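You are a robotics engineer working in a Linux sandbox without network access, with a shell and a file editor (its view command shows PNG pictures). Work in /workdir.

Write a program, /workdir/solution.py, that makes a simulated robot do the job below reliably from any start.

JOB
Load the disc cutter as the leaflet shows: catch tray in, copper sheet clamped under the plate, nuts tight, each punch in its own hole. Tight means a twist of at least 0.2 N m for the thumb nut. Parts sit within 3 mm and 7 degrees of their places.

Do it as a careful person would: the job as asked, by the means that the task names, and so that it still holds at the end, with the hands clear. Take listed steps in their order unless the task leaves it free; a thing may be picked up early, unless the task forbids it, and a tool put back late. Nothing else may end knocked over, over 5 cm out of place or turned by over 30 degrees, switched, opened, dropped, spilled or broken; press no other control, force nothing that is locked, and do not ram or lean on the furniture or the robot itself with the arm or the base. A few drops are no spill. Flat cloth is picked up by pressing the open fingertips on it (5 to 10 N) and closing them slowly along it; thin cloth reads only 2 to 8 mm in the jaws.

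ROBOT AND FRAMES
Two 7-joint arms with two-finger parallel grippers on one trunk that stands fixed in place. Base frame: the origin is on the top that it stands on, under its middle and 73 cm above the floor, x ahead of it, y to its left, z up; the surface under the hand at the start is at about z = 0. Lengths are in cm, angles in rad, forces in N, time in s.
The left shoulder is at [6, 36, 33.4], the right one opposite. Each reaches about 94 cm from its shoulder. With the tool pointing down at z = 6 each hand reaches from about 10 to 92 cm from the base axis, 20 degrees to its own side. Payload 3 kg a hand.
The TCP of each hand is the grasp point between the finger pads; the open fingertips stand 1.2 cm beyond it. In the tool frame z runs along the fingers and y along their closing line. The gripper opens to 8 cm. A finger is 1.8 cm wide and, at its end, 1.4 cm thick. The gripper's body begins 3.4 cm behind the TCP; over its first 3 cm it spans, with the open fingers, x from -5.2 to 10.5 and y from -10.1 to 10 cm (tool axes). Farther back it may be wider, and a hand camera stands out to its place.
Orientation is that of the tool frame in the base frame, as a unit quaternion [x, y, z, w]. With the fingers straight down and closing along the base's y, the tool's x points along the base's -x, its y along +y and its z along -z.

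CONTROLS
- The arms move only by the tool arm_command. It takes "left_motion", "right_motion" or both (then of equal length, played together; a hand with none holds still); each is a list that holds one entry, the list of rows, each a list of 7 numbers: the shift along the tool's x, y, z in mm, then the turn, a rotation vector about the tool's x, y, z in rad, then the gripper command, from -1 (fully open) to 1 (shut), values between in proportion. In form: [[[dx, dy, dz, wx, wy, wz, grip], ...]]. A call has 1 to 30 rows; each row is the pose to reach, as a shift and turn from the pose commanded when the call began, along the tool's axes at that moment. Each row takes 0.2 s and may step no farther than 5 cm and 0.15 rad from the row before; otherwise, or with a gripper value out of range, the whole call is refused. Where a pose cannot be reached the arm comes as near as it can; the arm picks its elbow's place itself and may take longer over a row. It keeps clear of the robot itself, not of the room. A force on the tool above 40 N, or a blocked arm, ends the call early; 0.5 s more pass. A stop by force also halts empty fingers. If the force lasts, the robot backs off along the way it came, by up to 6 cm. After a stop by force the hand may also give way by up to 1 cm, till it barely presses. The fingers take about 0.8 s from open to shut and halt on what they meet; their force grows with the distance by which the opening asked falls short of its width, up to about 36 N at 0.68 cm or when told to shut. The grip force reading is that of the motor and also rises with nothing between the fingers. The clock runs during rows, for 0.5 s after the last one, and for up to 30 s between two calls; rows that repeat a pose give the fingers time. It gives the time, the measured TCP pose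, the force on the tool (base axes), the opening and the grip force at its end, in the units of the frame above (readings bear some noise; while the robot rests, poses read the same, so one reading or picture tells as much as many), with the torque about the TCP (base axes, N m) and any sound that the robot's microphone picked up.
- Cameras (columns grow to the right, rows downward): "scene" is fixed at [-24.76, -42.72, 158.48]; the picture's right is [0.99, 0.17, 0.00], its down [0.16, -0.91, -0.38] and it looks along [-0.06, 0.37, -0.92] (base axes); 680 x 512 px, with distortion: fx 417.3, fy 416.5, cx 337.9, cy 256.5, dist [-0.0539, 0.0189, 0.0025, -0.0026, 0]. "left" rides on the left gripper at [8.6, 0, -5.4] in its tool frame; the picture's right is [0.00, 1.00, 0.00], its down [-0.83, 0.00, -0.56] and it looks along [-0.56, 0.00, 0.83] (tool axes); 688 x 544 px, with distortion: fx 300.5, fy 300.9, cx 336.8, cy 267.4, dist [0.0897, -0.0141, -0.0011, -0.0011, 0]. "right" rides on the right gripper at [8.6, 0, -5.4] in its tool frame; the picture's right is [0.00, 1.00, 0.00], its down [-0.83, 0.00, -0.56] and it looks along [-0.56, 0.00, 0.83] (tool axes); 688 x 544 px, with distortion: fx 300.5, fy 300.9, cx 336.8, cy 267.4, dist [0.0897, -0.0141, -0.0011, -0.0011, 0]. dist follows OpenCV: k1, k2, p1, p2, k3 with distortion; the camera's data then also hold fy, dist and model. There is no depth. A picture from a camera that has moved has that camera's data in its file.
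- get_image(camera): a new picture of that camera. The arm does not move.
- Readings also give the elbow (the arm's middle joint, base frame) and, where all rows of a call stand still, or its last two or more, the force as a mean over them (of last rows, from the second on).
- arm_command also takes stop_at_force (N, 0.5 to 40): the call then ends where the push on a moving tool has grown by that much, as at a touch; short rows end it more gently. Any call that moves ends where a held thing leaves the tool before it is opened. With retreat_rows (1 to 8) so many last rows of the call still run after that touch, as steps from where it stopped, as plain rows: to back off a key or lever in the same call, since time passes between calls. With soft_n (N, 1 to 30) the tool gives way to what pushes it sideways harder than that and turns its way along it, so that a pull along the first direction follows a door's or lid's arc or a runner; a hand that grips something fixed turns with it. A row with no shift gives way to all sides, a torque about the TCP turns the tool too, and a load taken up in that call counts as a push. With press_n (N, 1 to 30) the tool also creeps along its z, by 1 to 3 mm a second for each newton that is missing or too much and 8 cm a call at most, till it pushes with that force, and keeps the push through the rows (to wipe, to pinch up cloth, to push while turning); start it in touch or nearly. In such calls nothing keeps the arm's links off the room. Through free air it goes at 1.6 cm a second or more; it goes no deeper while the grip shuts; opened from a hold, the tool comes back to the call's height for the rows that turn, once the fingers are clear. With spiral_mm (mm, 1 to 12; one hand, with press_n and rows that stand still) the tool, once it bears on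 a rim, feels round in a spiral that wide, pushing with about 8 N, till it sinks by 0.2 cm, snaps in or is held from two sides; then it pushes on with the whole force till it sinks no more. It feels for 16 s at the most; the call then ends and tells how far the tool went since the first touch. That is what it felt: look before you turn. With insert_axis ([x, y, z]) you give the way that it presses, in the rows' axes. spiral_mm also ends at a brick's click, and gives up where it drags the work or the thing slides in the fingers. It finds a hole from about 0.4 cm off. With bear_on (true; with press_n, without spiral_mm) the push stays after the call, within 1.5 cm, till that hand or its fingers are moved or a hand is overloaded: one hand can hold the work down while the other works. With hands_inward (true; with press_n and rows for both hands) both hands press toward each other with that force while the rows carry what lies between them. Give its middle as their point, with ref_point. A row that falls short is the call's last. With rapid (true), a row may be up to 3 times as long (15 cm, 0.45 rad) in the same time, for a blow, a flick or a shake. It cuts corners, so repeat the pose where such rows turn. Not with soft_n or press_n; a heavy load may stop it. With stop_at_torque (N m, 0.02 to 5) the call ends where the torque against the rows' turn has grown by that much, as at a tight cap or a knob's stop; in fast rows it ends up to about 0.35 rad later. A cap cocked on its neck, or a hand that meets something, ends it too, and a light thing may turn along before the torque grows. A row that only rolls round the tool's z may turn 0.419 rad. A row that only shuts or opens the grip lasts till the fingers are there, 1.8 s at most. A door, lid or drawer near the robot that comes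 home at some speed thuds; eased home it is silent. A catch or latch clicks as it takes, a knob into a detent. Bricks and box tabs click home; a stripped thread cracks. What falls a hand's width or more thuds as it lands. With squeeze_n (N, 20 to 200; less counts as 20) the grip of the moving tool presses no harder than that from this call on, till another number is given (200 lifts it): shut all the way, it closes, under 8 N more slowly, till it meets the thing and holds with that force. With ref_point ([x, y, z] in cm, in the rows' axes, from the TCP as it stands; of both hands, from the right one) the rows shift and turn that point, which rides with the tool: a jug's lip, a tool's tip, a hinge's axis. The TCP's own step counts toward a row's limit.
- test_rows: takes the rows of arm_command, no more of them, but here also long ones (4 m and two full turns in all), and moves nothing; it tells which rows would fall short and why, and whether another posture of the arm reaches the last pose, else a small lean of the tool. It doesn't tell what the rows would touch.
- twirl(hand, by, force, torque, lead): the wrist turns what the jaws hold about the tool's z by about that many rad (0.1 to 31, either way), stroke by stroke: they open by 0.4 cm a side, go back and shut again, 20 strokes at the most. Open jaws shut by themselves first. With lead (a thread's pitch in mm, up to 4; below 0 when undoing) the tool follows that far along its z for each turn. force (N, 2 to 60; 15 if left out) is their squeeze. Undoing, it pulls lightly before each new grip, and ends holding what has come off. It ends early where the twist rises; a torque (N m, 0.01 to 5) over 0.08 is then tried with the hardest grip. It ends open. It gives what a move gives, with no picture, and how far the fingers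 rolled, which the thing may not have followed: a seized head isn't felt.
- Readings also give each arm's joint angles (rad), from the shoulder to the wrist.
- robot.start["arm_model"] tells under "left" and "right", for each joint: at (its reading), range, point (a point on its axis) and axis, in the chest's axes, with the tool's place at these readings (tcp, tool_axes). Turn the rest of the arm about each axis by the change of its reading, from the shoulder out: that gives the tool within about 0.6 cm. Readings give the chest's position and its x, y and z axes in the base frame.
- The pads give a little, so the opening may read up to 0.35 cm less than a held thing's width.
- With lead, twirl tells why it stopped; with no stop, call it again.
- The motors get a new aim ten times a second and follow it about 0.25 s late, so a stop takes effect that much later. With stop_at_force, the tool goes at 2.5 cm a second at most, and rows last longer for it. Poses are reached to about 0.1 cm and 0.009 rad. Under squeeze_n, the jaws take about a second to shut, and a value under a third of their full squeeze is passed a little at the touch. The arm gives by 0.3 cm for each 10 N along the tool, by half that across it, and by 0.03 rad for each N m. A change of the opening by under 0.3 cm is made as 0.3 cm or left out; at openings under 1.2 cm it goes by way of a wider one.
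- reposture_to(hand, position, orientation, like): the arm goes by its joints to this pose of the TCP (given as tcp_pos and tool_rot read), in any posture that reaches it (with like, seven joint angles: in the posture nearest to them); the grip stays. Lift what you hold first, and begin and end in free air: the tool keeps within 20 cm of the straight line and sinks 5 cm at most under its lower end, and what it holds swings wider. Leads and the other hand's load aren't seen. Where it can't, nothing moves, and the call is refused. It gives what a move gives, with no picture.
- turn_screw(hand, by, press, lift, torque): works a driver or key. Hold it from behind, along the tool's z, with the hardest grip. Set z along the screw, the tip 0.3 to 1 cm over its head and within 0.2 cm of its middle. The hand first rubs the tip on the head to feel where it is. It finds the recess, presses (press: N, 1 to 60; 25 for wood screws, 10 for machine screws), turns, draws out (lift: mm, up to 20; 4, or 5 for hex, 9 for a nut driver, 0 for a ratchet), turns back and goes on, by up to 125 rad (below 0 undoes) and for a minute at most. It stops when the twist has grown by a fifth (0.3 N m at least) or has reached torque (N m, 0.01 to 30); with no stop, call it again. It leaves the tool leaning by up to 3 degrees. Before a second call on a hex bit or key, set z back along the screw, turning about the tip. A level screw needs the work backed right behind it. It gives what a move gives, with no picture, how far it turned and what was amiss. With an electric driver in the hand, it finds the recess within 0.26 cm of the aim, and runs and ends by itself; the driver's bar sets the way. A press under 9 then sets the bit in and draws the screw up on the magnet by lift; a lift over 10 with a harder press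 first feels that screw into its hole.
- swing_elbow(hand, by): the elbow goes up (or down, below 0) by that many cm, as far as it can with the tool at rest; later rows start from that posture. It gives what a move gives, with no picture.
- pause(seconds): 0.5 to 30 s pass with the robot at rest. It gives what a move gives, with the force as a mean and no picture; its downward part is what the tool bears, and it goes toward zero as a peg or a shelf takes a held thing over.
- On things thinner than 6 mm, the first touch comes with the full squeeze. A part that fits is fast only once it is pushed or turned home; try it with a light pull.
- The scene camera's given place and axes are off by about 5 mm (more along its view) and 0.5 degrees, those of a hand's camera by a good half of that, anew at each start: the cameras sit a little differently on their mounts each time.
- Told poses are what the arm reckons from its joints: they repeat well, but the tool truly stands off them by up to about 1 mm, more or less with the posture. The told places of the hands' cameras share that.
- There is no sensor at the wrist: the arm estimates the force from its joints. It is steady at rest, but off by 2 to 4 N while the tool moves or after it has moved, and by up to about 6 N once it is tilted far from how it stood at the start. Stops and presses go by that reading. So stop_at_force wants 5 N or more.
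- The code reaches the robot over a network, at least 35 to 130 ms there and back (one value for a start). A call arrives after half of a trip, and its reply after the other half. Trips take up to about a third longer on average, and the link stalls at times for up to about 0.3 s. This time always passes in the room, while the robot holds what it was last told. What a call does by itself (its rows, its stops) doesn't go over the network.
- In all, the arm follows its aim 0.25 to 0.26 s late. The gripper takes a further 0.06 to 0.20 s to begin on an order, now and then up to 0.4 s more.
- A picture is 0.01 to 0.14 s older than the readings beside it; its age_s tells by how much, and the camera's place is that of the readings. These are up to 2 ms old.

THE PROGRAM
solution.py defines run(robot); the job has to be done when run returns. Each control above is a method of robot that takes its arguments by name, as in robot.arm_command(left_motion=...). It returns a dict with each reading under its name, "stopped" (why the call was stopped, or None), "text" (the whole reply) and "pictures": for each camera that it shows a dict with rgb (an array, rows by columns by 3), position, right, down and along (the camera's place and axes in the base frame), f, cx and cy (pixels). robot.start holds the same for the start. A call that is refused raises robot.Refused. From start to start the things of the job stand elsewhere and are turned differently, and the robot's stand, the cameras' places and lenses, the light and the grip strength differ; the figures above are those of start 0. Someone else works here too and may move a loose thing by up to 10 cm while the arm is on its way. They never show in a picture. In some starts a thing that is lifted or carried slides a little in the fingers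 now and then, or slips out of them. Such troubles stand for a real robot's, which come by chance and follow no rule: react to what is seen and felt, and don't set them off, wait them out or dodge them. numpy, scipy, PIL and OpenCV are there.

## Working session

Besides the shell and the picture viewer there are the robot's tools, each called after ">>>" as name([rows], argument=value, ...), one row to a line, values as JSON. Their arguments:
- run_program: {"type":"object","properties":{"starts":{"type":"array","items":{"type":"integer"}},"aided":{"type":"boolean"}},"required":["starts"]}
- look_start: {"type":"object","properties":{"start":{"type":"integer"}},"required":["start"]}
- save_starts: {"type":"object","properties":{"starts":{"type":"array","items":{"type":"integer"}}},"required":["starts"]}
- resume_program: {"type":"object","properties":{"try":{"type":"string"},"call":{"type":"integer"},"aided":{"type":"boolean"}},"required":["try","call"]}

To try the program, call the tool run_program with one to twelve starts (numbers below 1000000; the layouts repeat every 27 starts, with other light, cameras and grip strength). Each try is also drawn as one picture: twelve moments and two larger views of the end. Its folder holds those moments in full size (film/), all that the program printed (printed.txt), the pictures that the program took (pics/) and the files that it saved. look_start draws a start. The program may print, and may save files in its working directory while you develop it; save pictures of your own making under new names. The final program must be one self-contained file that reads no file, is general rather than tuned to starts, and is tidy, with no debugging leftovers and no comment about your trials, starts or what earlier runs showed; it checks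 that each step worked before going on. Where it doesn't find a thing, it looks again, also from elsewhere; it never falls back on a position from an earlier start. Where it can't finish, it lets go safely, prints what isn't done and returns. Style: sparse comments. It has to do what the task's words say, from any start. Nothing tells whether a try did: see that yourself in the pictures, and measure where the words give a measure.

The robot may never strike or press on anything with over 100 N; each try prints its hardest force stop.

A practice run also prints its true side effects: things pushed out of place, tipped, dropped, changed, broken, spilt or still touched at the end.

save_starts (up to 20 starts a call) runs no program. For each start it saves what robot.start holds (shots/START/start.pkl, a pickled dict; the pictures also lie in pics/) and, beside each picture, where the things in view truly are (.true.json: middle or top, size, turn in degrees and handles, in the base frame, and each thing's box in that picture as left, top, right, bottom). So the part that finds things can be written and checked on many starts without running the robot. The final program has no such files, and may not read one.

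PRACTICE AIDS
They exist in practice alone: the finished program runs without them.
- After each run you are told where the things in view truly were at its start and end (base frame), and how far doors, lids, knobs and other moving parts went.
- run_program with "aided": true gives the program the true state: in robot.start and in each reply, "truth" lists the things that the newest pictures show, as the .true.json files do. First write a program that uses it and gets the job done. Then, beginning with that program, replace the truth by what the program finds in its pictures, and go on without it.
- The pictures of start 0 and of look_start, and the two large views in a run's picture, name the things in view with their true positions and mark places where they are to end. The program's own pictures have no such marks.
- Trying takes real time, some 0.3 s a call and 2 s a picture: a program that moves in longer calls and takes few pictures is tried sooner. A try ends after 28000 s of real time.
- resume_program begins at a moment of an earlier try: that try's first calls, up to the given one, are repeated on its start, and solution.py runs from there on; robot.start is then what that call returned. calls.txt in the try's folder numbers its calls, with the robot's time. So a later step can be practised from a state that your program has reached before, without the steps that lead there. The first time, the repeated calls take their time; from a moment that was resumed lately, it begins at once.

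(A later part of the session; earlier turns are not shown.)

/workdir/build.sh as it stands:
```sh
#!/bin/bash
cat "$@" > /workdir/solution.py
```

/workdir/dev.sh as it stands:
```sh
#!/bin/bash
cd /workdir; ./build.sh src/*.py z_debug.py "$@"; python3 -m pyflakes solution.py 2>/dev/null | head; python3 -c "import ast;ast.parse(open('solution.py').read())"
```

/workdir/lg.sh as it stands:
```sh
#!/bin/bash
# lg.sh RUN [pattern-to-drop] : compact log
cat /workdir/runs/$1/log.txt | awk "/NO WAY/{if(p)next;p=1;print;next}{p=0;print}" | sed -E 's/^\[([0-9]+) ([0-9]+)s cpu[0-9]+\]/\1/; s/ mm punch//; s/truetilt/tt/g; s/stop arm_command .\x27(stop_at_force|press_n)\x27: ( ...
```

```bash
cd /workdir && cat z_debug.py z_drop.py tdry.py
```

```text
import pickle, time, traceback
D = dict(n=0, truth=[], views=[], t0=time.process_time())
SIZES = {'ten': 1.0, 'twelve': 1.2, 'fourteen': 1.4, 'sixteen': 1.6, 'nineteen': 1.9, 'twenty-two': 2.2}
def shape_of(t):
    n = t['name']
    return PUNCHES[SIZES[n.split()[0]]] if 'punch' in n else {'catch tray': TRAY, 'copper sheet': SHEET, 'guide plate': PLATE, 'thumb nut': NUT, 'disc cutter base': CUTTER}.get(n)
def say(*a):
    with open('log.txt', 'a') as f: print(f"[{D['n']} {D.get('t', 0):.0f}s cpu{time.process_time() - D['t0']:.0f}]", *a, file=f)
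def r2(v, n=2): return np.round(np.asarray(v, float), n).tolist()
def err(p):
    if p.T is None: return f'{p.name}: none'
    ts = [t for t in D['truth'] if shape_of(t) is p.shape]
    s = f'{p.name} at{r2(p.middle - D["job"].bench.board[:3, 3], 1)} tilt {tilt_of(p.T):.0f} s{p.score:.2f}'
    if not ts: return s
    t = min(ts, key=lambda t: np.linalg.norm(p.middle - t['centre']))
    s += f' ERR{r2(p.middle - t["centre"])} truetilt {t["tilt"]}'
    if p.shape in (TRAY, PLATE, SHEET, CUTTER): s += f' dyaw {(heading(p.T) - t["yaw"]) % 180 - 90:.1f}'
    return s
_call = Link.call
def call(self, name, **kw):
    D['n'] += 1
    try: r = getattr(self.robot, name)(**kw)
    except self.robot.Refused as e:
        say('REFUSED', name, str(e)[:150]); raise
    if 'truth' in r and name == 'get_image': D['truth'] = r['truth']
    if 'time_s' in r: D['t'] = r['time_s']
    if r.get('stopped') or name == 'twirl' or 'spiral_mm' in kw or 'sound' in r.get('text', ''):
        a = D['job'].arm.name
        say('  stop', name, {k: v for k, v in kw.items() if k in ('stop_at_force', 'torque', 'press_n')}, '|', (r['stopped'] or '').split(';')[0].replace('the force on the tool changed by as much as was asked', 'touch').replace('stopped in ', '')[:90], '| tcp', r2(np.array(r[a + '_tcp_pos']) - D['job'].bench.board[:3, 3]) if D['job'].bench.board is not None else '', 'F', r[a + '_contact_force'], 'w', r[a + '_width'], 'q', r2(np.array(r[a + '_joint angles'])[[0, 6]], 1),
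            [l[:150] for l in r['text'].splitlines() if not l.startswith(('left_', 'right_', 'chest', 'head', 'time_s', 'stopped', 'left joints', 'right joints'))][:3])
    if name == 'test_rows' and 'fall short' in r['text']: say('  test_rows', r['text'][:200])
    class Fake:
        def __getattr__(s, n): return lambda **k: r
    real, self.robot = self.robot, Fake()
    try: return _call(self, name, **kw)
    finally: self.robot = real
Link.call = call
_look = Arm.look
def look(self):
    v = _look(self); v.n = D['n']; j = D['job']; b = j.bench
    D['views'].append(dict(n=D['n'], hand=self.name, tool=v.tool, width=v.width, mount=self.lens.mount.copy(), white=self.lens.white, truth=D['truth'], tag=traceback.extract_stack()[-2].name,
        held=j.held and b.parts.index(j.held), grip=j.held and j.grip.tool, joints=(j.left.joints, j.right.joints),
        state=dict(board=b.board, leaflet=b.leaflet, cutter=b.cutter.T, cloth=[(c.T, c.half) for c in b.cloth], parts=[(p.T, p.done) for p in b.parts])))
    return v
Arm.look = look
def wrap(cls, name, after, before=None):
    f = getattr(cls, name)
    def g(self, *a, **k):
        if before: before(self, *a, **k)
        r = f(self, *a, **k); after(self, r, *a, **k); return r
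    setattr(cls, name, g)
def after_survey(j, r):
    b = j.bench; say('SURVEY', err(b.cutter), 'leaflet', None if b.leaflet is None else r2((inverse(b.board) @ b.leaflet)[:2, 3], 1))
    seen = {}
    for v in D['views'][-30:]:
        for t in v['truth']:
            if shape_of(t): seen[(t['name'], tuple(np.round(np.array(t['centre']) / 2)) if 'nut' in t['name'] else 0)] = t
    keep, D['truth'] = D['truth'], list(seen.values())
    for p in b.parts:
        if not p.done: say('   ', err(p))
    D['truth'] = keep
wrap(Job, 'survey', after_survey)
def lean_of(T): return f'yaw {math.degrees(math.atan2(-T[1, 0], -T[0, 0])):.0f} lean {math.degrees(math.asin(np.clip(T[2, 0], -1, 1))):.0f}'
wrap(Job, 'carry_out', lambda j, r, m: say('  ->', 'DONE' if m.part.done else 'not done', err(m.part)),
     lambda j, m: say('MOVE', m.part.name, m.arm.name, 'final' if m.final else 'aside' + str(r2(m.place.T[:3, 3] - j.bench.board[:3, 3], 1)), f'cost {m.grip.cost:.1f}+{m.pick.cost:.1f}+{m.place.cost:.1f}', 'pick', lean_of(m.pick.T @ m.grip.tool), 'RELAY' * bool(m.grip.relay) + 'ASKEW' * m.grip.askew, 'place', lean_of(m.place.T @ (m.grip.relay or m.grip).tool), 'grip', r2(m.grip.approach[:3, 3])))
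wrap(Bench, 'track', lambda b, r, p, v: say('  track', err(p)))
wrap(Bench, 'check_seat', lambda b, r, p, v: say('  seat', r, err(p), 'rel', r2((inverse(b.cutter.T) @ p.T)[:3, 3])))
def before_sight(j, final): D['g'] = j.grip.tool
def after_sight(j, r, final):
    p = j.held; d = inverse(j.grip.tool) @ D['g']
    say('  sight', err(p), 'change', r2((inverse(j.grip.tool) @ pose(p.shape.middle) - inverse(D['g']) @ pose(p.shape.middle))[:3, 3]), f'{math.degrees(rotvec(d[:3, :3])[1]):.1f}', 'w', j.arm.width, '| cutter', err(j.bench.cutter).split('ERR')[-1] if final else '')
wrap(Job, 'sight', after_sight, before_sight)
wrap(Job, 'lower', lambda j, r, g, f: say('  lower', r, 'short', r2(j.arm.tool[:3, 3] - (g @ j.grip.tool)[:3, 3]), 'F', r2(j.arm.read('contact_force'), 1)))
wrap(Planner, 'travel', lambda p, r, g: r or say('  NO WAY', p.arm.name, r2(p.arm.joints), r2(g)))
_init = Job.__init__
def init(self, robot):
    D['job'] = self; _init(self, robot)
Job.__init__ = init
_tinit = Trouble.__init__
def tinit(self, *a): say('TROUBLE', *a); Exception.__init__(self, *a)
Trouble.__init__ = tinit
_run = run
def run(robot):
    try: _run(robot)
    finally:
        pickle.dump(dict(views=D['views'], start={k: v for k, v in robot.start.items() if k not in ('pictures',)}), open('views.pkl', 'wb')); say('END'); print(D['n'], 'calls', len(D['views']), 'pictures', D.get('t'), 's, cpu', round(time.process_time() - D['t0']))


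# practice only: let parts go on their way, to try the recovery
DROPS = [0, 1, 2, 3, 4, 5, 8]
_swing = Arm.swing
def swing(self, q):
    j = D['job']
    if j.held and j.arm is self and j.bench.parts.index(j.held) in DROPS:
        rng = D.setdefault('rng', np.random.default_rng(int(1000 * abs(j.bench.cutter.T[0, 3])) % 9973))
        DROPS.remove(j.bench.parts.index(j.held)); u = rng.uniform(0.2, 0.9)
        if _swing(self, self.joints + u * (q - self.joints)):
            say('DROP', j.held.name, round(u, 2), r2(self.tool[:3, 3] - j.bench.board[:3, 3], 1))
            self.jaws(min(self.width + 1.2, 8)); self.wait(3); self.jaws(0)
            raise Trouble('a part slipped out of the fingers ' + str(len(DROPS)))
    return _swing(self, q)
Arm.swing = swing
exec(open('lib.py').read())
v=sys.argv[1]=='v'
for s in map(int,sys.argv[1+v:]):
    t=time.time(); out=dry(job_from(pickle.load(open(f'bench{s}.pkl','rb'))),v); print(s,f'{time.time()-t:.0f}s',*out,sep='\n    ',flush=True)
```

```bash
cd /workdir && ./dev.sh && (timeout 500 python3 tdry.py 0 5 7 > o1.txt 2>&1 & timeout 500 python3 tdry.py 1 21 25 26 > o2.txt 2>&1; wait; cut -c1-200 o1.txt o2.txt)
```

```text
0
    13s
    guide plate l ASIDE[25.0, 34.0, 0.0] T0 ASKEW g[0.9, 0.0, 1.2] c2.9+1.0+2.0 y86 l0>y-0 l-0 3s
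5
    9s
    thumb nut r   g[0.0, 0.0, 1.7] c0.8+3.3+0.2 y89 l-0>y105 l0 0s
    thumb nut l   g[0.4, 0.0, 1.1] c3.5+1.5+0.6 y-178 l-20>y-150 l70 0s
    16 mm punch l  RELAY y-0 l04.3 g[-0.6, 0.0, 1.4] c3.2+0.1+0.3 y2 l0>y90 l0 2s
7
    16s
    22 mm punch r ASIDE[-21.0, -5.0, 0.0] T0  g[0.0, 0.0, 4.3] c0.0+0.0+0.6 y107 l-0>y-180 l-0 3s
    copper sheet r   g[0.0, 2.0, 0.3] c0.4+2.0+1.2 y90 l0>y90 l0 1s
    thumb nut l   g[0.4, 0.0, 1.6] c1.4+4.1+0.1 y-4 l18>y-90 l-0 1s
    14 mm punch l  RELAY y180 l04.3 g[-0.9, 0.0, 1.2] c3.9+0.7+0.6 y180 l15>y90 l0 5s
    16 mm punch r   g[0.0, 0.0, 4.3] c1.0+2.0+0.8 y165 l-15>y90 l-15 1s
1
    13s
    19 mm punch r ASIDE[-22.0, 0.0, 0.0] T0  g[0.0, 0.0, 4.3] c0.0+0.0+0.6 y118 l0>y180 l-0 3s
    16 mm punch r  RELAY y-0 l04.3 g[-0.6, 0.0, 1.4] c3.2+0.6+2.3 y178 l0>y-90 l-0 1s
    22 mm punch r  RELAY y-0 l04.3 g[-0.5, 0.0, 1.3] c3.7+1.4+1.5 y-179 l-15>y-120 l-0 2s
21
    16s
    14 mm punch l ASIDE[-17.0, -24.0, 0.0] T0  g[0.0, 0.0, 4.3] c0.0+0.0+0.8 y-133 l-0>y-150 l-0 4s
    19 mm punch l  RELAY y-0 l04.3 g[-0.5, 0.0, 1.4] c3.2+0.9+0.1 y3 l-0>y90 l0 1s
    22 mm punch l  RELAY y180 l04.3 g[-0.5, 0.0, 1.1] c3.9+0.0+0.0 y-179 l15>y90 l0 5s
25
    13s
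    22 mm punch r ASIDE[19.0, 32.0, 0.0] T0 RELAY y-0 l04.3 g[-0.3, 0.0, 1.4] c3.2+0.7+0.9 y178 l2>y-30 l-0 4s
    guide plate l   g[0.0, 0.0, 1.4] c0.1+1.3+2.3 y-90 l-0>y-90 l-0 0s
    thumb nut r   g[0.4, 0.0, 1.1] c3.5+0.4+0.6 y0 l17>y-165 l70 0s
26
    16s
    thumb nut r ASIDE[28.0, -29.0, 0.0] T0  g[0.0, 0.0, 1.4] c0.0+0.1+1.2 y158 l-0>y120 l0 3s
    14 mm punch r ASIDE[-13.0, -15.0, 0.0] T0 RELAY y-0 l04.3 g[-0.7, 0.0, 1.4] c3.2+0.0+0.5 y179 l12>y-120 l-0 3s
    22 mm punch r   g[0.0, 0.0, 4.3] c1.0+2.6+0.1 y135 l-15>y90 l-15 2s
```

>>> run_program(starts=[109,110,116,5,117,120], aided=true)

```text
start 109: the program ran to its end; ended at 1649 s after 788 calls; force stops 0; side effects: none; picture: runs/032_start109/film.png
truly, at the start (base frame, cm): catch tray middle [25.4, -16.1, 1.8], turned -85.0 degrees; copper sheet middle [29.0, 29.1, 2.2], turned -90.0 degrees; guide plate middle [44.1, 9.1, 2.3], turned -90.0 degrees; ten millimetre punch middle [43.6, 29.1, 3.5], turned -90.0 degrees; twelve millimetre punch middle [43.6, -6.3, 3.5], turned -90.0 degrees; fourteen millimetre punch middle [37.4, -18.2, 3.5], turned 99.0 degrees; sixteen millimetre punch middle [20.8, 26.2, 0.8], turned 87.0 degrees; nineteen millimetre punch middle [26.6, 4.6, 3.5], turned 40.0 degrees; twenty-two millimetre punch middle [19.9, 33.2, 1.1], turned -89.0 degrees; thumb nut middle [60.2, 38.5, 0.8], turned -65.0 degrees; leaflet middle [61.3, 8.6, 13.3], turned -93.0 degrees; disc cutter base middle [33.6, 9.1, 4.5], turned -90.0 degrees; green work board middle [35.6, 9.1, 1.2], turned -90.0 degrees; blue cloth middle [45.1, -36.8, 1.6], its own corners [[49.8, -46.9, 0.5], [44.6, -37.2, 0.1], [36.0, -25.8, 0.1], [51.8, -38.8, 0.1]], 26% lying open
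truly, at the end (base frame, cm): catch tray middle [32.3, 9.3, 2.2], turned -90.0 degrees; copper sheet middle [33.7, 9.2, 5.2], turned -90.0 degrees; guide plate middle [33.7, 9.2, 5.8], turned -90.0 degrees; ten millimetre punch middle [33.7, 15.1, 7.8], turned -120.0 degrees; twelve millimetre punch middle [33.7, 13.3, 7.8], turned -90.0 degrees; fourteen millimetre punch middle [33.7, 11.3, 7.8], turned 112.0 degrees; sixteen millimetre punch middle [33.7, 9.1, 7.8], turned 179.0 degrees; nineteen millimetre punch middle [33.7, 6.6, 7.8], turned 32.0 degrees; twenty-two millimetre punch middle [33.7, 3.9, 7.8], turned -77.0 degrees; thumb nut middle [33.6, 0.6, 7.2], turned 170.0 degrees; thumb nut middle [33.7, 17.8, 7.2], turned 174.0 degrees
Trouble: a part slipped out of the fingers.
Trouble: a part slipped out of the fingers.
Trouble: the 22 mm punch is not where it was.
The disc cutter is loaded.
788 calls 167 pictures 1648.8 s, cpu 123

start 110: the program ran to its end; ended at 1053 s after 493 calls; force stops 0; side effects: none; picture: runs/032_start110/film.png
truly, at the start (base frame, cm): catch tray middle [23.6, -19.2, 1.8], turned -33.0 degrees; copper sheet middle [29.0, 29.1, 2.2], turned -90.0 degrees; guide plate middle [44.0, 7.5, 2.3], turned 97.0 degrees; ten millimetre punch middle [43.6, 29.1, 3.5], turned -90.0 degrees; twelve millimetre punch middle [43.6, -6.3, 3.5], turned -90.0 degrees; fourteen millimetre punch middle [40.9, -14.8, 3.5], turned -109.0 degrees; sixteen millimetre punch middle [38.9, 26.4, 3.5], turned -138.0 degrees; nineteen millimetre punch middle [36.4, -12.8, 3.5], turned -61.0 degrees; twenty-two millimetre punch middle [59.7, 31.8, 2.6], turned -50.0 degrees; thumb nut middle [53.0, 39.0, 0.8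], turned 87.0 degrees; thumb nut middle [26.2, 5.8, 1.7], turned 160.0 degrees; leaflet middle [60.2, 7.5, 13.3], turned -92.0 degrees; blue cloth middle [45.1, -36.8, 1.6], its own corners [[49.8, -46.9, 0.5], [44.6, -37.2, 0.1], [36.0, -25.8, 0.1], [51.8, -38.8, 0.1]], 26% lying open; disc cutter base middle [33.6, 9.1, 4.5], turned -90.0 degrees; green work board middle [35.6, 9.1, 1.2], turned -90.0 degrees
truly, at the end (base frame, cm): catch tray middle [32.3, 9.2, 2.2], turned -90.0 degrees; copper sheet middle [33.6, 9.2, 5.2], turned -90.0 degrees; guide plate middle [33.7, 9.2, 5.8], turned -90.0 degrees; ten millimetre punch middle [33.6, 15.1, 7.8], turned -120.0 degrees; twelve millimetre punch middle [33.7, 13.2, 7.8], turned -120.0 degrees; fourteen millimetre punch middle [33.7, 11.3, 7.8], turned -127.0 degrees; sixteen millimetre punch middle [33.7, 9.0, 7.8], turned -167.0 degrees; nineteen millimetre punch middle [33.7, 6.6, 7.8], turned -47.0 degrees; twenty-two millimetre punch middle [33.7, 3.8, 7.8], turned 127.0 degrees; thumb nut middle [33.7, 0.5, 7.2], turned -20.0 degrees; thumb nut middle [33.6, 17.7, 7.2], turned 88.0 degrees
The disc cutter is loaded.
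493 calls 95 pictures 1052.7 s, cpu 52

start 116: the program ran to its end; ended at 1018 s after 469 calls; force stops 0; side effects: none; picture: runs/032_start116/film.png
truly, at the start (base frame, cm): catch tray middle [22.1, -21.4, 1.8], turned 58.0 degrees; copper sheet middle [24.0, 24.1, 2.2], turned -90.0 degrees; guide plate middle [39.1, 4.1, 2.3], turned -90.0 degrees; ten millimetre punch middle [38.6, 24.1, 3.5], turned -90.0 degrees; twelve millimetre punch middle [38.6, -11.3, 3.5], turned -90.0 degrees; fourteen millimetre punch middle [20.4, -7.8, 3.5], turned 38.0 degrees; sixteen millimetre punch middle [46.2, 33.2, 2.6], turned -107.0 degrees; nineteen millimetre punch middle [33.3, -9.6, 3.5], turned -34.0 degrees; twenty-two millimetre punch middle [11.5, 8.2, 2.6], turned 44.0 degrees; thumb nut middle [34.4, 31.1, 1.7], turned 51.0 degrees; thumb nut middle [9.9, 20.6, 0.8], turned -25.0 degrees; leaflet middle [56.9, 2.7, 13.3], turned -92.0 degrees; disc cutter base middle [28.6, 4.1, 4.5], turned -90.0 degrees; green work board middle [30.6, 4.1, 1.2], turned -90.0 degrees; blue cloth middle [40.1, -41.9, 1.6], its own corners [[44.8, -51.9, 0.5], [39.6, -42.2, 0.1], [31.0, -30.8, 0.1], [46.8, -43.8, 0.1]], 26% lying open
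truly, at the end (base frame, cm): catch tray middle [27.1, 4.2, 2.2], turned -90.0 degrees; copper sheet middle [28.6, 4.1, 5.2], turned -90.0 degrees; guide plate middle [28.5, 4.2, 5.8], turned -90.0 degrees; ten millimetre punch middle [28.6, 10.1, 7.8], turned -135.0 degrees; twelve millimetre punch middle [28.6, 8.3, 7.8], turned -106.0 degrees; fourteen millimetre punch middle [28.5, 6.3, 7.8], turned 50.0 degrees; sixteen millimetre punch middle [28.6, 4.1, 7.8], turned -151.0 degrees; nineteen millimetre punch middle [28.5, 1.6, 7.8], turned -30.0 degrees; twenty-two millimetre punch middle [28.5, -1.1, 7.8], turned -33.0 degrees; thumb nut middle [28.5, -4.4, 7.2], turned -17.0 degrees; thumb nut middle [28.6, 12.8, 7.2], turned -141.0 degrees
The disc cutter is loaded.
469 calls 90 pictures 1017.9 s, cpu 48

start 5: the program ran to its end; ended at 1102 s after 508 calls; force stops 0; side effects: none; picture: runs/032_start5/film.png
truly, at the start (base frame, cm): catch tray middle [18.2, -6.2, 1.3], turned -60.0 degrees; copper sheet middle [29.0, 29.1, 2.2], turned -90.0 degrees; guide plate middle [44.4, 7.0, 2.3], turned -80.0 degrees; ten millimetre punch middle [43.6, 29.1, 3.5], turned -90.0 degrees; fourteen millimetre punch middle [25.3, -17.1, 3.5], turned 45.0 degrees; sixteen millimetre punch middle [50.2, 25.8, 0.8], turned 91.0 degrees; nineteen millimetre punch middle [30.6, -10.2, 3.5], turned 126.0 degrees; twenty-two millimetre punch middle [15.8, 14.2, 2.6], turned 131.0 degrees; thumb nut middle [49.0, 35.1, 1.3], turned -87.0 degrees; leaflet middle [62.3, 10.2, 13.3], turned -93.0 degrees; blue cloth middle [45.1, -36.8, 1.6], its own corners [[49.8, -46.9, 0.5], [44.6, -37.2, 0.1], [36.0, -25.8, 0.1], [51.8, -38.8, 0.1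]], 26% lying open; disc cutter base middle [33.6, 9.1, 4.5], turned -90.0 degrees; green work board middle [35.6, 9.1, 1.2], turned -90.0 degrees
truly, at the end (base frame, cm): catch tray middle [32.3, 9.2, 2.2], turned -90.0 degrees; copper sheet middle [33.7, 9.1, 5.2], turned -90.0 degrees; guide plate middle [33.7, 9.2, 5.8], turned -90.0 degrees; ten millimetre punch middle [33.7, 15.1, 7.8], turned -120.0 degrees; twelve millimetre punch middle [33.7, 13.2, 7.8], turned -90.0 degrees; fourteen millimetre punch middle [33.7, 11.2, 7.8], turned 75.0 degrees; sixteen millimetre punch middle [33.7, 9.0, 7.8], turned -164.0 degrees; nineteen millimetre punch middle [33.7, 6.6, 7.8], turned 125.0 degrees; twenty-two millimetre punch middle [33.7, 3.8, 7.8], turned 86.0 degrees; thumb nut middle [33.7, 17.8, 7.2], turned -100.0 degrees; thumb nut middle [33.6, 0.6, 7.2], turned 47.0 degrees
The disc cutter is loaded.
508 calls 97 pictures 1102.3 s, cpu 54

start 117: the program ran to its end; ended at 1168 s after 512 calls; force stops 0; side effects: none; picture: runs/032_start117/film.png
truly, at the start (base frame, cm): catch tray middle [25.3, -16.4, 1.8], turned -90.0 degrees; copper sheet middle [24.0, 24.1, 2.2], turned -90.0 degrees; guide plate middle [19.4, 2.4, 1.5], turned -85.0 degrees; twelve millimetre punch middle [38.6, -11.3, 3.5], turned -90.0 degrees; fourteen millimetre punch middle [15.1, -13.1, 2.6], turned 133.0 degrees; sixteen millimetre punch middle [45.2, 37.1, 2.6], turned 152.0 degrees; nineteen millimetre punch middle [46.3, -24.4, 2.6], turned 120.0 degrees; twenty-two millimetre punch middle [36.5, 6.3, 3.5], turned -97.0 degrees; leaflet middle [56.8, 8.2, 13.3], turned -94.0 degrees; blue cloth middle [40.1, -41.9, 1.6],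 its own corners [[44.8, -51.9, 0.5], [39.6, -42.2, 0.1], [31.0, -30.8, 0.1], [46.8, -43.8, 0.1]], 26% lying open; green work board middle [30.6, 4.1, 1.2], turned -90.0 degrees; disc cutter base middle [28.6, 4.1, 4.5], turned -90.0 degrees
truly, at the end (base frame, cm): catch tray middle [27.4, 4.1, 2.2], turned -90.0 degrees; copper sheet middle [28.7, 4.2, 5.2], turned -90.0 degrees; guide plate middle [28.7, 4.1, 5.8], turned -90.0 degrees; ten millimetre punch middle [28.7, 10.0, 7.8], turned -135.0 degrees; twelve millimetre punch middle [28.7, 8.2, 7.8], turned -90.0 degrees; fourteen millimetre punch middle [28.7, 6.2, 7.8], turned 178.0 degrees; sixteen millimetre punch middle [28.7, 4.1, 7.8], turned 107.0 degrees; nineteen millimetre punch middle [28.7, 1.5, 7.8], turned 150.0 degrees; twenty-two millimetre punch middle [28.7, -1.2, 7.8], turned -172.0 degrees; thumb nut middle [28.6, -4.5, 7.2], turned 6.0 degrees; thumb nut middle [28.7, 12.7, 7.2], turned 95.0 degrees
The disc cutter is loaded.
512 calls 95 pictures 1168.3 s, cpu 52

start 120: the program ran to its end; ended at 980 s after 469 calls; force stops 0; side effects: none; picture: runs/032_start120/film.png
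truly, at the start (base frame, cm): catch tray middle [20.2, -16.1, 1.8], turned 120.0 degrees; copper sheet middle [24.0, 29.1, 2.2], turned -90.0 degrees; guide plate middle [39.1, 9.1, 2.3], turned -90.0 degrees; ten millimetre punch middle [38.6, 29.1, 3.5], turned -90.0 degrees; twelve millimetre punch middle [38.6, -6.3, 3.5], turned -90.0 degrees; twenty-two millimetre punch middle [26.1, 41.0, 2.6], turned 155.0 degrees; thumb nut middle [49.6, 42.8, 0.8], turned 150.0 degrees; thumb nut middle [46.0, 34.8, 0.8], turned 28.0 degrees; leaflet middle [57.3, 6.2, 13.3], turned -90.0 degrees
truly, at the end (base frame, cm): catch tray middle [27.1, 9.1, 2.2], turned -90.0 degrees; copper sheet middle [28.7, 9.1, 5.2], turned 90.0 degrees; guide plate middle [28.7, 9.1, 5.8], turned -90.0 degrees; ten millimetre punch middle [28.7, 15.0, 7.8], turned -120.0 degrees; twelve millimetre punch middle [28.7, 13.2, 7.8], turned -90.0 degrees; fourteen millimetre punch middle [28.7, 11.2, 7.8], turned -115.0 degrees; sixteen millimetre punch middle [28.7, 8.9, 7.8], turned -44.0 degrees; nineteen millimetre punch middle [28.7, 6.5, 7.8], turned -180.0 degrees; twenty-two millimetre punch middle [28.7, 3.8, 7.8], turned 109.0 degrees; thumb nut middle [28.7, 0.5, 7.2], turned 28.0 degrees; thumb nut middle [28.7, 17.7, 7.2], turned -11.0 degrees
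The disc cutter is loaded.
469 calls 94 pictures 979.9 s, cpu 55
```

```bash
cd /workdir; for s in 5 116; do echo == $s; grep -E "twirl|TROUBLE" runs/032_start$s/log.txt | sed -E 's/cpu[0-9]+//' | cut -c1-260; done; echo; W=170 ./lg.sh 032_start109 | grep -E "TROUBLE|MOVE|NO WAY|REFUSED"
```

```text
== 5
[244 462s ]   stop twirl {'torque': 0.08} |  | tcp [-0.03, 8.56, 8.13] F [1.4, 0.2, 0.0] w 3.92 q [0.9, 0.3] ['fingers rolled: 2.409', 'strokes: 2']
[246 476s ]   stop twirl {'torque': 0.08} |  | tcp [0.05, 8.64, 8.13] F [0.9, 1.3, 0.1] w 3.9 q [0.9, 0.4] ['fingers rolled: 2.409', 'strokes: 2']
[248 490s ]   stop twirl {'torque': 0.08} | the twist at the wrist rose to the torque asked for | tcp [0.06, 8.6, 8.2] F [-0.3, 0.7, -0.1] w 3.9 q [0.5, -1.5] ['fingers rolled: 0.209', 'strokes: 2']
[250 504s ]   stop twirl {'torque': 0.3} |  | tcp [-0.03, 8.55, 8.23] F [0.6, 1.2, -1.7] w 3.88 q [0.4, -2.2] ['fingers rolled: -3.002', 'strokes: 2']
[275 589s ]   stop twirl {'torque': 0.3} |  | tcp [0.02, -8.61, 8.05] F [1.3, 2.0, -0.3] w 3.94 q [0.7, 0.2] ['fingers rolled: 2.409', 'strokes: 2']
[277 600s ]   stop twirl {'torque': 0.3} |  | tcp [0.02, -8.6, 8.03] F [1.5, 1.6, -0.2] w 3.92 q [0.7, 0.5] ['fingers rolled: 2.409', 'strokes: 2']
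[279 611s ]   stop twirl {'torque': 0.3} |  | tcp [0.1, -8.52, 8.15] F [1.3, 1.4, -1.1] w 3.92 q [0.7, 0.4] ['fingers rolled: 2.409', 'strokes: 2']
[281 623s ]   stop twirl {'torque': 0.3} |  | tcp [0.03, -8.59, 7.97] F [1.6, -0.1, -0.4] w 4.0 q [0.6, 0.4] ['fingers rolled: 2.409', 'strokes: 2']
[283 635s ]   stop twirl {'torque': 0.3} |  | tcp [0.06, -8.57, 8.11] F [2.5, 1.7, -0.1] w 3.88 q [0.6, 0.4] ['fingers rolled: 2.409', 'strokes: 2']
[285 647s ]   stop twirl {'torque': 0.3} |  | tcp [-0.09, -8.67, 8.05] F [1.2, 1.5, -1.3] w 3.92 q [0.6, 0.4] ['fingers rolled: 2.409', 'strokes: 2']
[287 658s ]   stop twirl {'torque': 0.3} |  | tcp [0.17, -8.68, 8.14] F [1.8, 0.6, -0.9] w 4.0 q [0.2, -1.2] ['fingers rolled: -1.204', 'strokes: 2']
[289 676s ]   stop twirl {'torque': 0.22} | the twist at the wrist rose to the torque asked for | tcp [0.04, -8.59, 8.09] F [2.5, -0.5, -0.2] w 3.92 q [0.1, -1.7] ['fingers rolled: 0.733', 'strokes: 2']
[291 689s ]   stop twirl {'torque': 0.3} |  | tcp [0.03, -8.6, 8.05] F [0.4, 1.0, -0.1] w 3.9 q [0.5, 0.2] ['fingers rolled: 2.409', 'strokes: 2']
[304 720s ]   stop twirl {'torque': 0.3} |  | tcp [0.01, 8.56, 8.14] F [1.4, 2.0, -0.4] w 3.88 q [1.0, 0.3] ['fingers rolled: 2.409', 'strokes: 2']
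[306 740s ]   stop twirl {'torque': 0.3} |  | tcp [0.06, 8.53, 8.1] F [1.0, 0.8, -1.1] w 3.94 q [0.7, -0.5] ['fingers rolled: 2.391', 'strokes: 2']
[308 752s ]   stop twirl {'torque': 0.3} |  | tcp [0.15, 8.58, 8.16] F [0.9, 1.2, -0.7] w 3.92 q [0.9, 0.3] ['fingers rolled: 2.409', 'strokes: 2']
[310 774s ]   stop twirl {'torque': 0.3} |  | tcp [0.08, 8.68, 8.14] F [1.6, 0.9, -0.3] w 3.92 q [0.8, 0.4] ['fingers rolled: 2.409', 'strokes: 3']
[312 791s ]   stop twirl {'torque': 0.3} | the twist at the wrist rose to the torque asked for | tcp [0.1, 8.59, 8.21] F [1.7, 1.1, 0.0] w 4.0 q [0.4, -1.6] ['fingers rolled: 0.663', 'strokes: 2']
== 116
[228 415s ]   stop twirl {'torque': 0.08} |  | tcp [0.02, -8.6, 8.04] F [1.7, 0.1, -1.3] w 3.91 q [0.6, 0.3] ['fingers rolled: 2.409', 'strokes: 2']
[230 427s ]   stop twirl {'torque': 0.08} |  | tcp [-0.0, -8.6, 8.12] F [0.0, 0.0, -1.0] w 3.89 q [0.6, 0.4] ['fingers rolled: 2.409', 'strokes: 2']
[232 438s ]   stop twirl {'torque': 0.08} |  | tcp [0.05, -8.55, 8.08] F [0.9, 0.7, -1.7] w 3.91 q [0.6, 0.4] ['fingers rolled: 2.409', 'strokes: 2']
[234 456s ]   stop twirl {'torque': 0.08} | the twist at the wrist rose to the torque asked for | tcp [-0.02, -8.57, 8.12] F [-0.4, 0.9, 1.2] w 3.89 q [0.2, -1.5] ['fingers rolled: 0.716', 'strokes: 2']
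[236 470s ]   stop twirl {'torque': 0.3} |  | tcp [0.05, -8.56, 8.17] F [0.5, -0.2, -1.3] w 3.89 q [0.1, -2.2] ['fingers rolled: -3.002', 'strokes: 2']
[263 568s ]   stop twirl {'torque': 0.3} |  | tcp [0.07, 8.64, 8.09] F [1.0, -1.2, -0.6] w 3.89 q [0.9, 0.2] ['fingers rolled: 2.409', 'strokes: 2']
[265 580s ]   stop twirl {'torque': 0.3} |  | tcp [0.12, 8.68, 8.04] F [2.1, 0.2, -1.8] w 3.89 q [0.9, 0.5] ['fingers rolled: 2.409', 'strokes: 2']
[267 601s ]   stop twirl {'torque': 0.3} |  | tcp [0.02, 8.69, 8.06] F [1.3, -1.1, -0.9] w 3.89 q [0.8, 0.5] ['fingers rolled: 2.409', 'strokes: 3']
[269 624s ]   stop twirl {'torque': 0.3} |  | tcp [0.12, 8.69, 8.06] F [0.5, 0.4, 1.0] w 3.89 q [0.8, 0.5] ['fingers rolled: 2.409', 'strokes: 3']
[271 646s ]   stop twirl {'torque': 0.3} |  | tcp [0.07, 8.63, 8.06] F [0.4, -2.0, -2.7] w 3.89 q [0.8, 0.5] ['fingers rolled: 2.409', 'strokes: 3']
[273 662s ]   stop twirl {'torque': 0.3} | the twist at the wrist rose to the torque asked for | tcp [0.08, 8.65, 8.16] F [1.4, -1.2, -1.3] w 3.91 q [0.4, -1.2] ['fingers rolled: 0.384', 'strokes: 2']
[286 694s ]   stop twirl {'torque': 0.3} |  | tcp [0.03, -8.55, 8.02] F [1.2, 0.1, -1.7] w 3.89 q [0.7, 0.3] ['fingers rolled: 2.409', 'strokes: 2']
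[288 715s ]   stop twirl {'torque': 0.3} |  | tcp [0.06, -8.41, 8.13] F [0.3, 0.0, -1.1] w 3.89 q [0.7, 0.4] ['fingers rolled: 2.409', 'strokes: 3']
[290 731s ]   stop twirl {'torque': 0.3} | the twist at the wrist rose to the torque asked for | tcp [0.01, -8.56, 8.12] F [0.8, 0.4, -1.5] w 3.91 q [0.2, -1.4] ['fingers rolled: 0.367', 'strokes: 2']

61 MOVE 19 right aside[-21.5,0.0,0.1] cost 0.0+0.0+0.6 pick yaw 119 lean -0  place yaw 180 lean -0 grip [0.0,0.0,4.3]
75 TROUBLE a part slipped out of the fingers
140 MOVE 19 right aside[-21.5,0.0,0.1] cost 0.0+0.0+0.6 pick yaw 120 lean -0  place yaw 180 lean -0 grip [0.0,0.0,4.3]
166 MOVE tray left final cost 0.0+0.2+1.6 pick yaw 4 lean 0  place yaw -0 lean 0 grip [-4.85,0.0,1.42]
209 MOVE sheet right final cost 0.0+1.1+1.2 pick yaw 90 lean 0  place yaw 90 lean -0 grip [0.0,0.0,0.32]
241 MOVE plate right final cost 0.7+0.6+1.2 pick yaw 90 lean 0  place yaw 90 lean -0 grip [0.0,0.0,1.77]
251 TROUBLE a part slipped out of the fingers
309 MOVE plate left final cost 0.1+0.8+2.7 pick yaw -90 lean -0  place yaw -90 lean 0 grip [0.0,0.0,1.45]
342 MOVE nut left final cost 0.0+0.3+0.2 pick yaw -63 lean 0  place yaw -120 lean 0 grip [0.0,0.0,1.42]
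371 MOVE nut left final cost 0.0+0.9+0.7 pick yaw -148 lean 0  place yaw -45 lean 0 grip [0.0,0.0,1.42]
503 MOVE 10 left final cost 0.0+0.0+0.9 pick yaw -60 lean -0  place yaw -91 lean 0 grip [0.0,0.0,4.3]
531 MOVE 12 right final cost 0.0+0.0+0.9 pick yaw 90 lean -0  place yaw 90 lean -0 grip [0.0,0.0,4.3]
560 MOVE 14 right final cost 0.0+0.0+0.5 pick yaw 76 lean 0  place yaw 90 lean -0 grip [0.0,0.0,4.3]
591 MOVE 16 right final cost 3.2+0.6+2.2 pick yaw 178 lean 1 RELAY place yaw -90 lean -0 grip [-0.62,0.0,1.45]
638 MOVE 19 right final cost 0.0+0.0+0.1 pick yaw 165 lean -0  place yaw 90 lean 0 grip [0.0,0.0,4.3]
668 MOVE 22 right final cost 3.7+1.4+1.4 pick yaw -180 lean -15 RELAY place yaw -120 lean -0 grip [-0.49,0.0,1.32]
678 TROUBLE the 22 is not where it was
742 MOVE 22 right final cost 3.7+1.4+1.4 pick yaw -179 lean -15 RELAY place yaw -120 lean 0 grip [-0.49,0.0,1.32]
```

View /workdir/runs/032_start109/film.png

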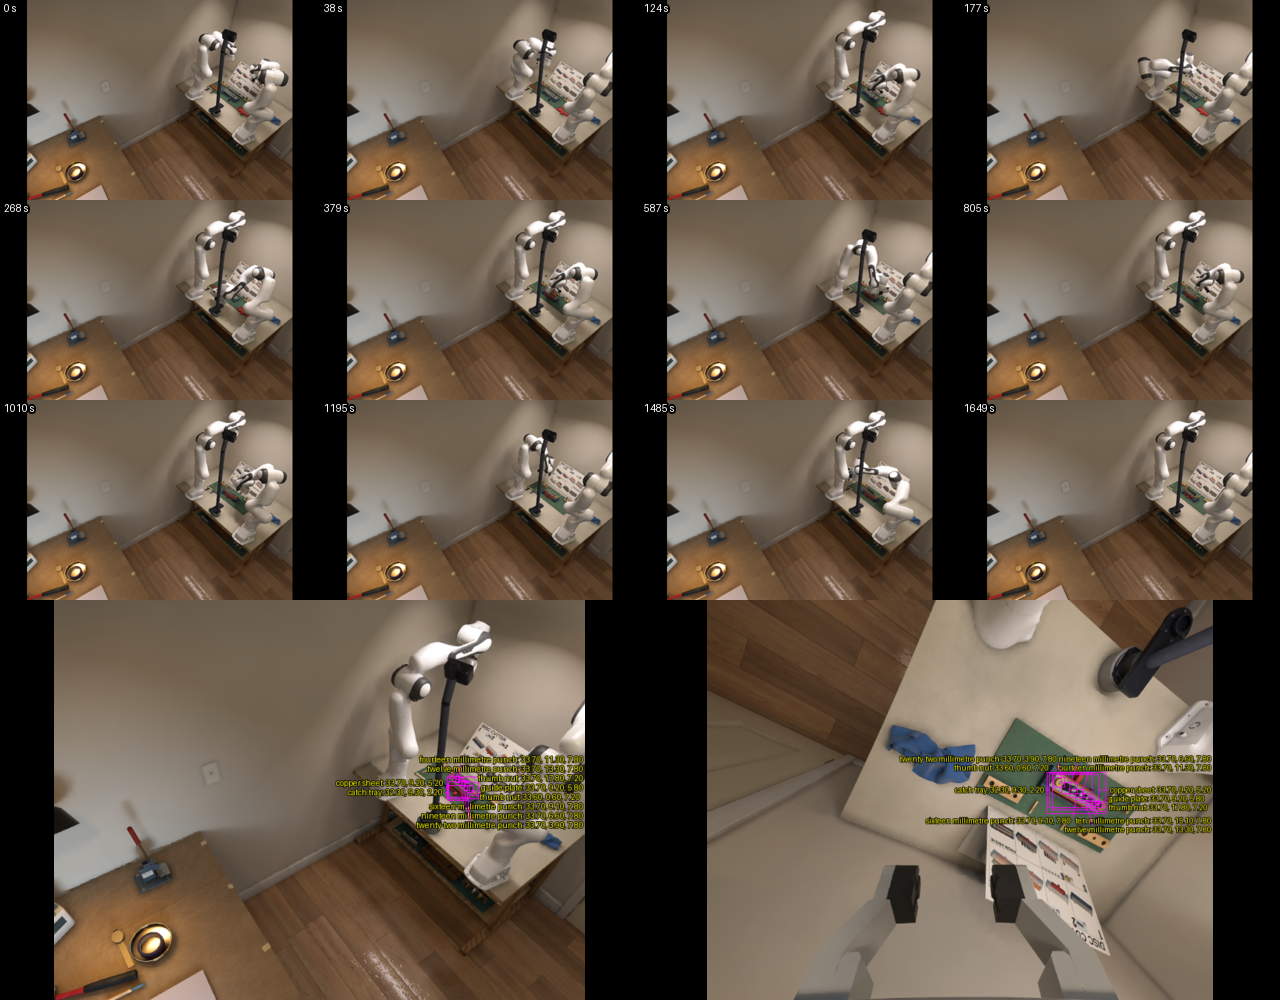

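```bash
cd /workdir && ls -l --time-style=full-iso runs/032_start*/log.txt solution.py | awk '{print $7,$9}'; ls -l --time-style=full-iso runs/032_start109/pics | sed -n '2p;$p'; W=200 ./lg.sh 032_start109 | awk '$1>=668 && $1<=760' | head -30
```

```text
21:37:22.887097052 runs/032_start109/log.txt
21:20:40.180004094 runs/032_start110/log.txt
21:20:54.059060911 runs/032_start116/log.txt
21:27:30.143075387 runs/032_start117/log.txt
21:18:13.287055035 runs/032_start120/log.txt
21:21:58.467063265 runs/032_start5/log.txt
20:40:10.354906542 solution.py
-rw-r--r-- 1 agent agent    271 1970-01-01 00:00:00.000000000 +0000 000_left.json
-rw-r--r-- 1 agent agent 455397 1970-01-01 00:00:00.000000000 +0000 845_left.png
668   seat True 19 at[0.1,-2.5,7.9] tilt 0 s0.77 ERR[-0.08,0.02,0.03] tt 0 rel [0.0,-2.56,5.21]
668   seat True 10 at[0.2,5.9,7.9] tilt 0 s0.55 ERR[-0.05,0.0,-0.01] tt 0 rel [-0.01,5.92,5.19]
668   seat True 12 at[0.2,4.2,7.9] tilt 0 s0.56 ERR[-0.04,0.01,0.03] tt 0 rel [0.0,4.11,5.22]
668   seat True 14 at[0.1,2.1,7.9] tilt 0 s0.61 ERR[-0.06,0.0,-0.0] tt 0 rel [-0.0,2.13,5.19]
668   seat True 16 at[0.1,-0.1,7.9] tilt 0 s0.71 ERR[-0.06,-0.01,0.01] tt 0 rel [0.01,-0.09,5.19]
668   -> DONE 19 at[0.1,-2.5,7.9] tilt 0 s0.77 ERR[-0.08,0.02,0.03] tt 0
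668 MOVE 22 right final cost 3.7+1.4+1.4 pick yaw -180 lean -15 RELAY place yaw -120 lean -0 grip [-0.49,0.0,1.32]
675   track 22 at[-13.8,24.0,1.1] tilt 90 s0.49 ERR[-0.16,-0.07,-0.06] tt 90
678   track 22 at[-13.8,23.9,1.1] tilt 90 s0.19 ERR[-0.23,-0.1,-0.09] tt 90
678 TROUBLE the 22 is not where it was
742 SURVEY cutter base at[0.1,0.0,4.5] tilt 0 s0.00 ERR[-0.07,0.0,-0.05] tt 0 dyaw -0.3 leaflet [18.1,-0.1]
742     22 at[-13.7,24.0,1.2] tilt 90 s0.52 ERR[-0.05,-0.02,0.01] tt 90
742 MOVE 22 right final cost 3.7+1.4+1.4 pick yaw -179 lean -15 RELAY place yaw -120 lean 0 grip [-0.49,0.0,1.32]
747   track 22 at[-13.8,24.0,1.2] tilt 90 s0.52 ERR[-0.18,-0.05,-0.03] tt 90
750   track 22 at[-13.9,23.9,1.1] tilt 90 s0.22 ERR[-0.24,-0.07,-0.06] tt 90
755   sight 22 at[-13.9,23.9,8.2] tilt 89 s0.22 ERR[-0.33,-0.11,0.02] tt 90 change [-0.03,0.03,-0.04] -1.1 w 2.16 | cutter 
```

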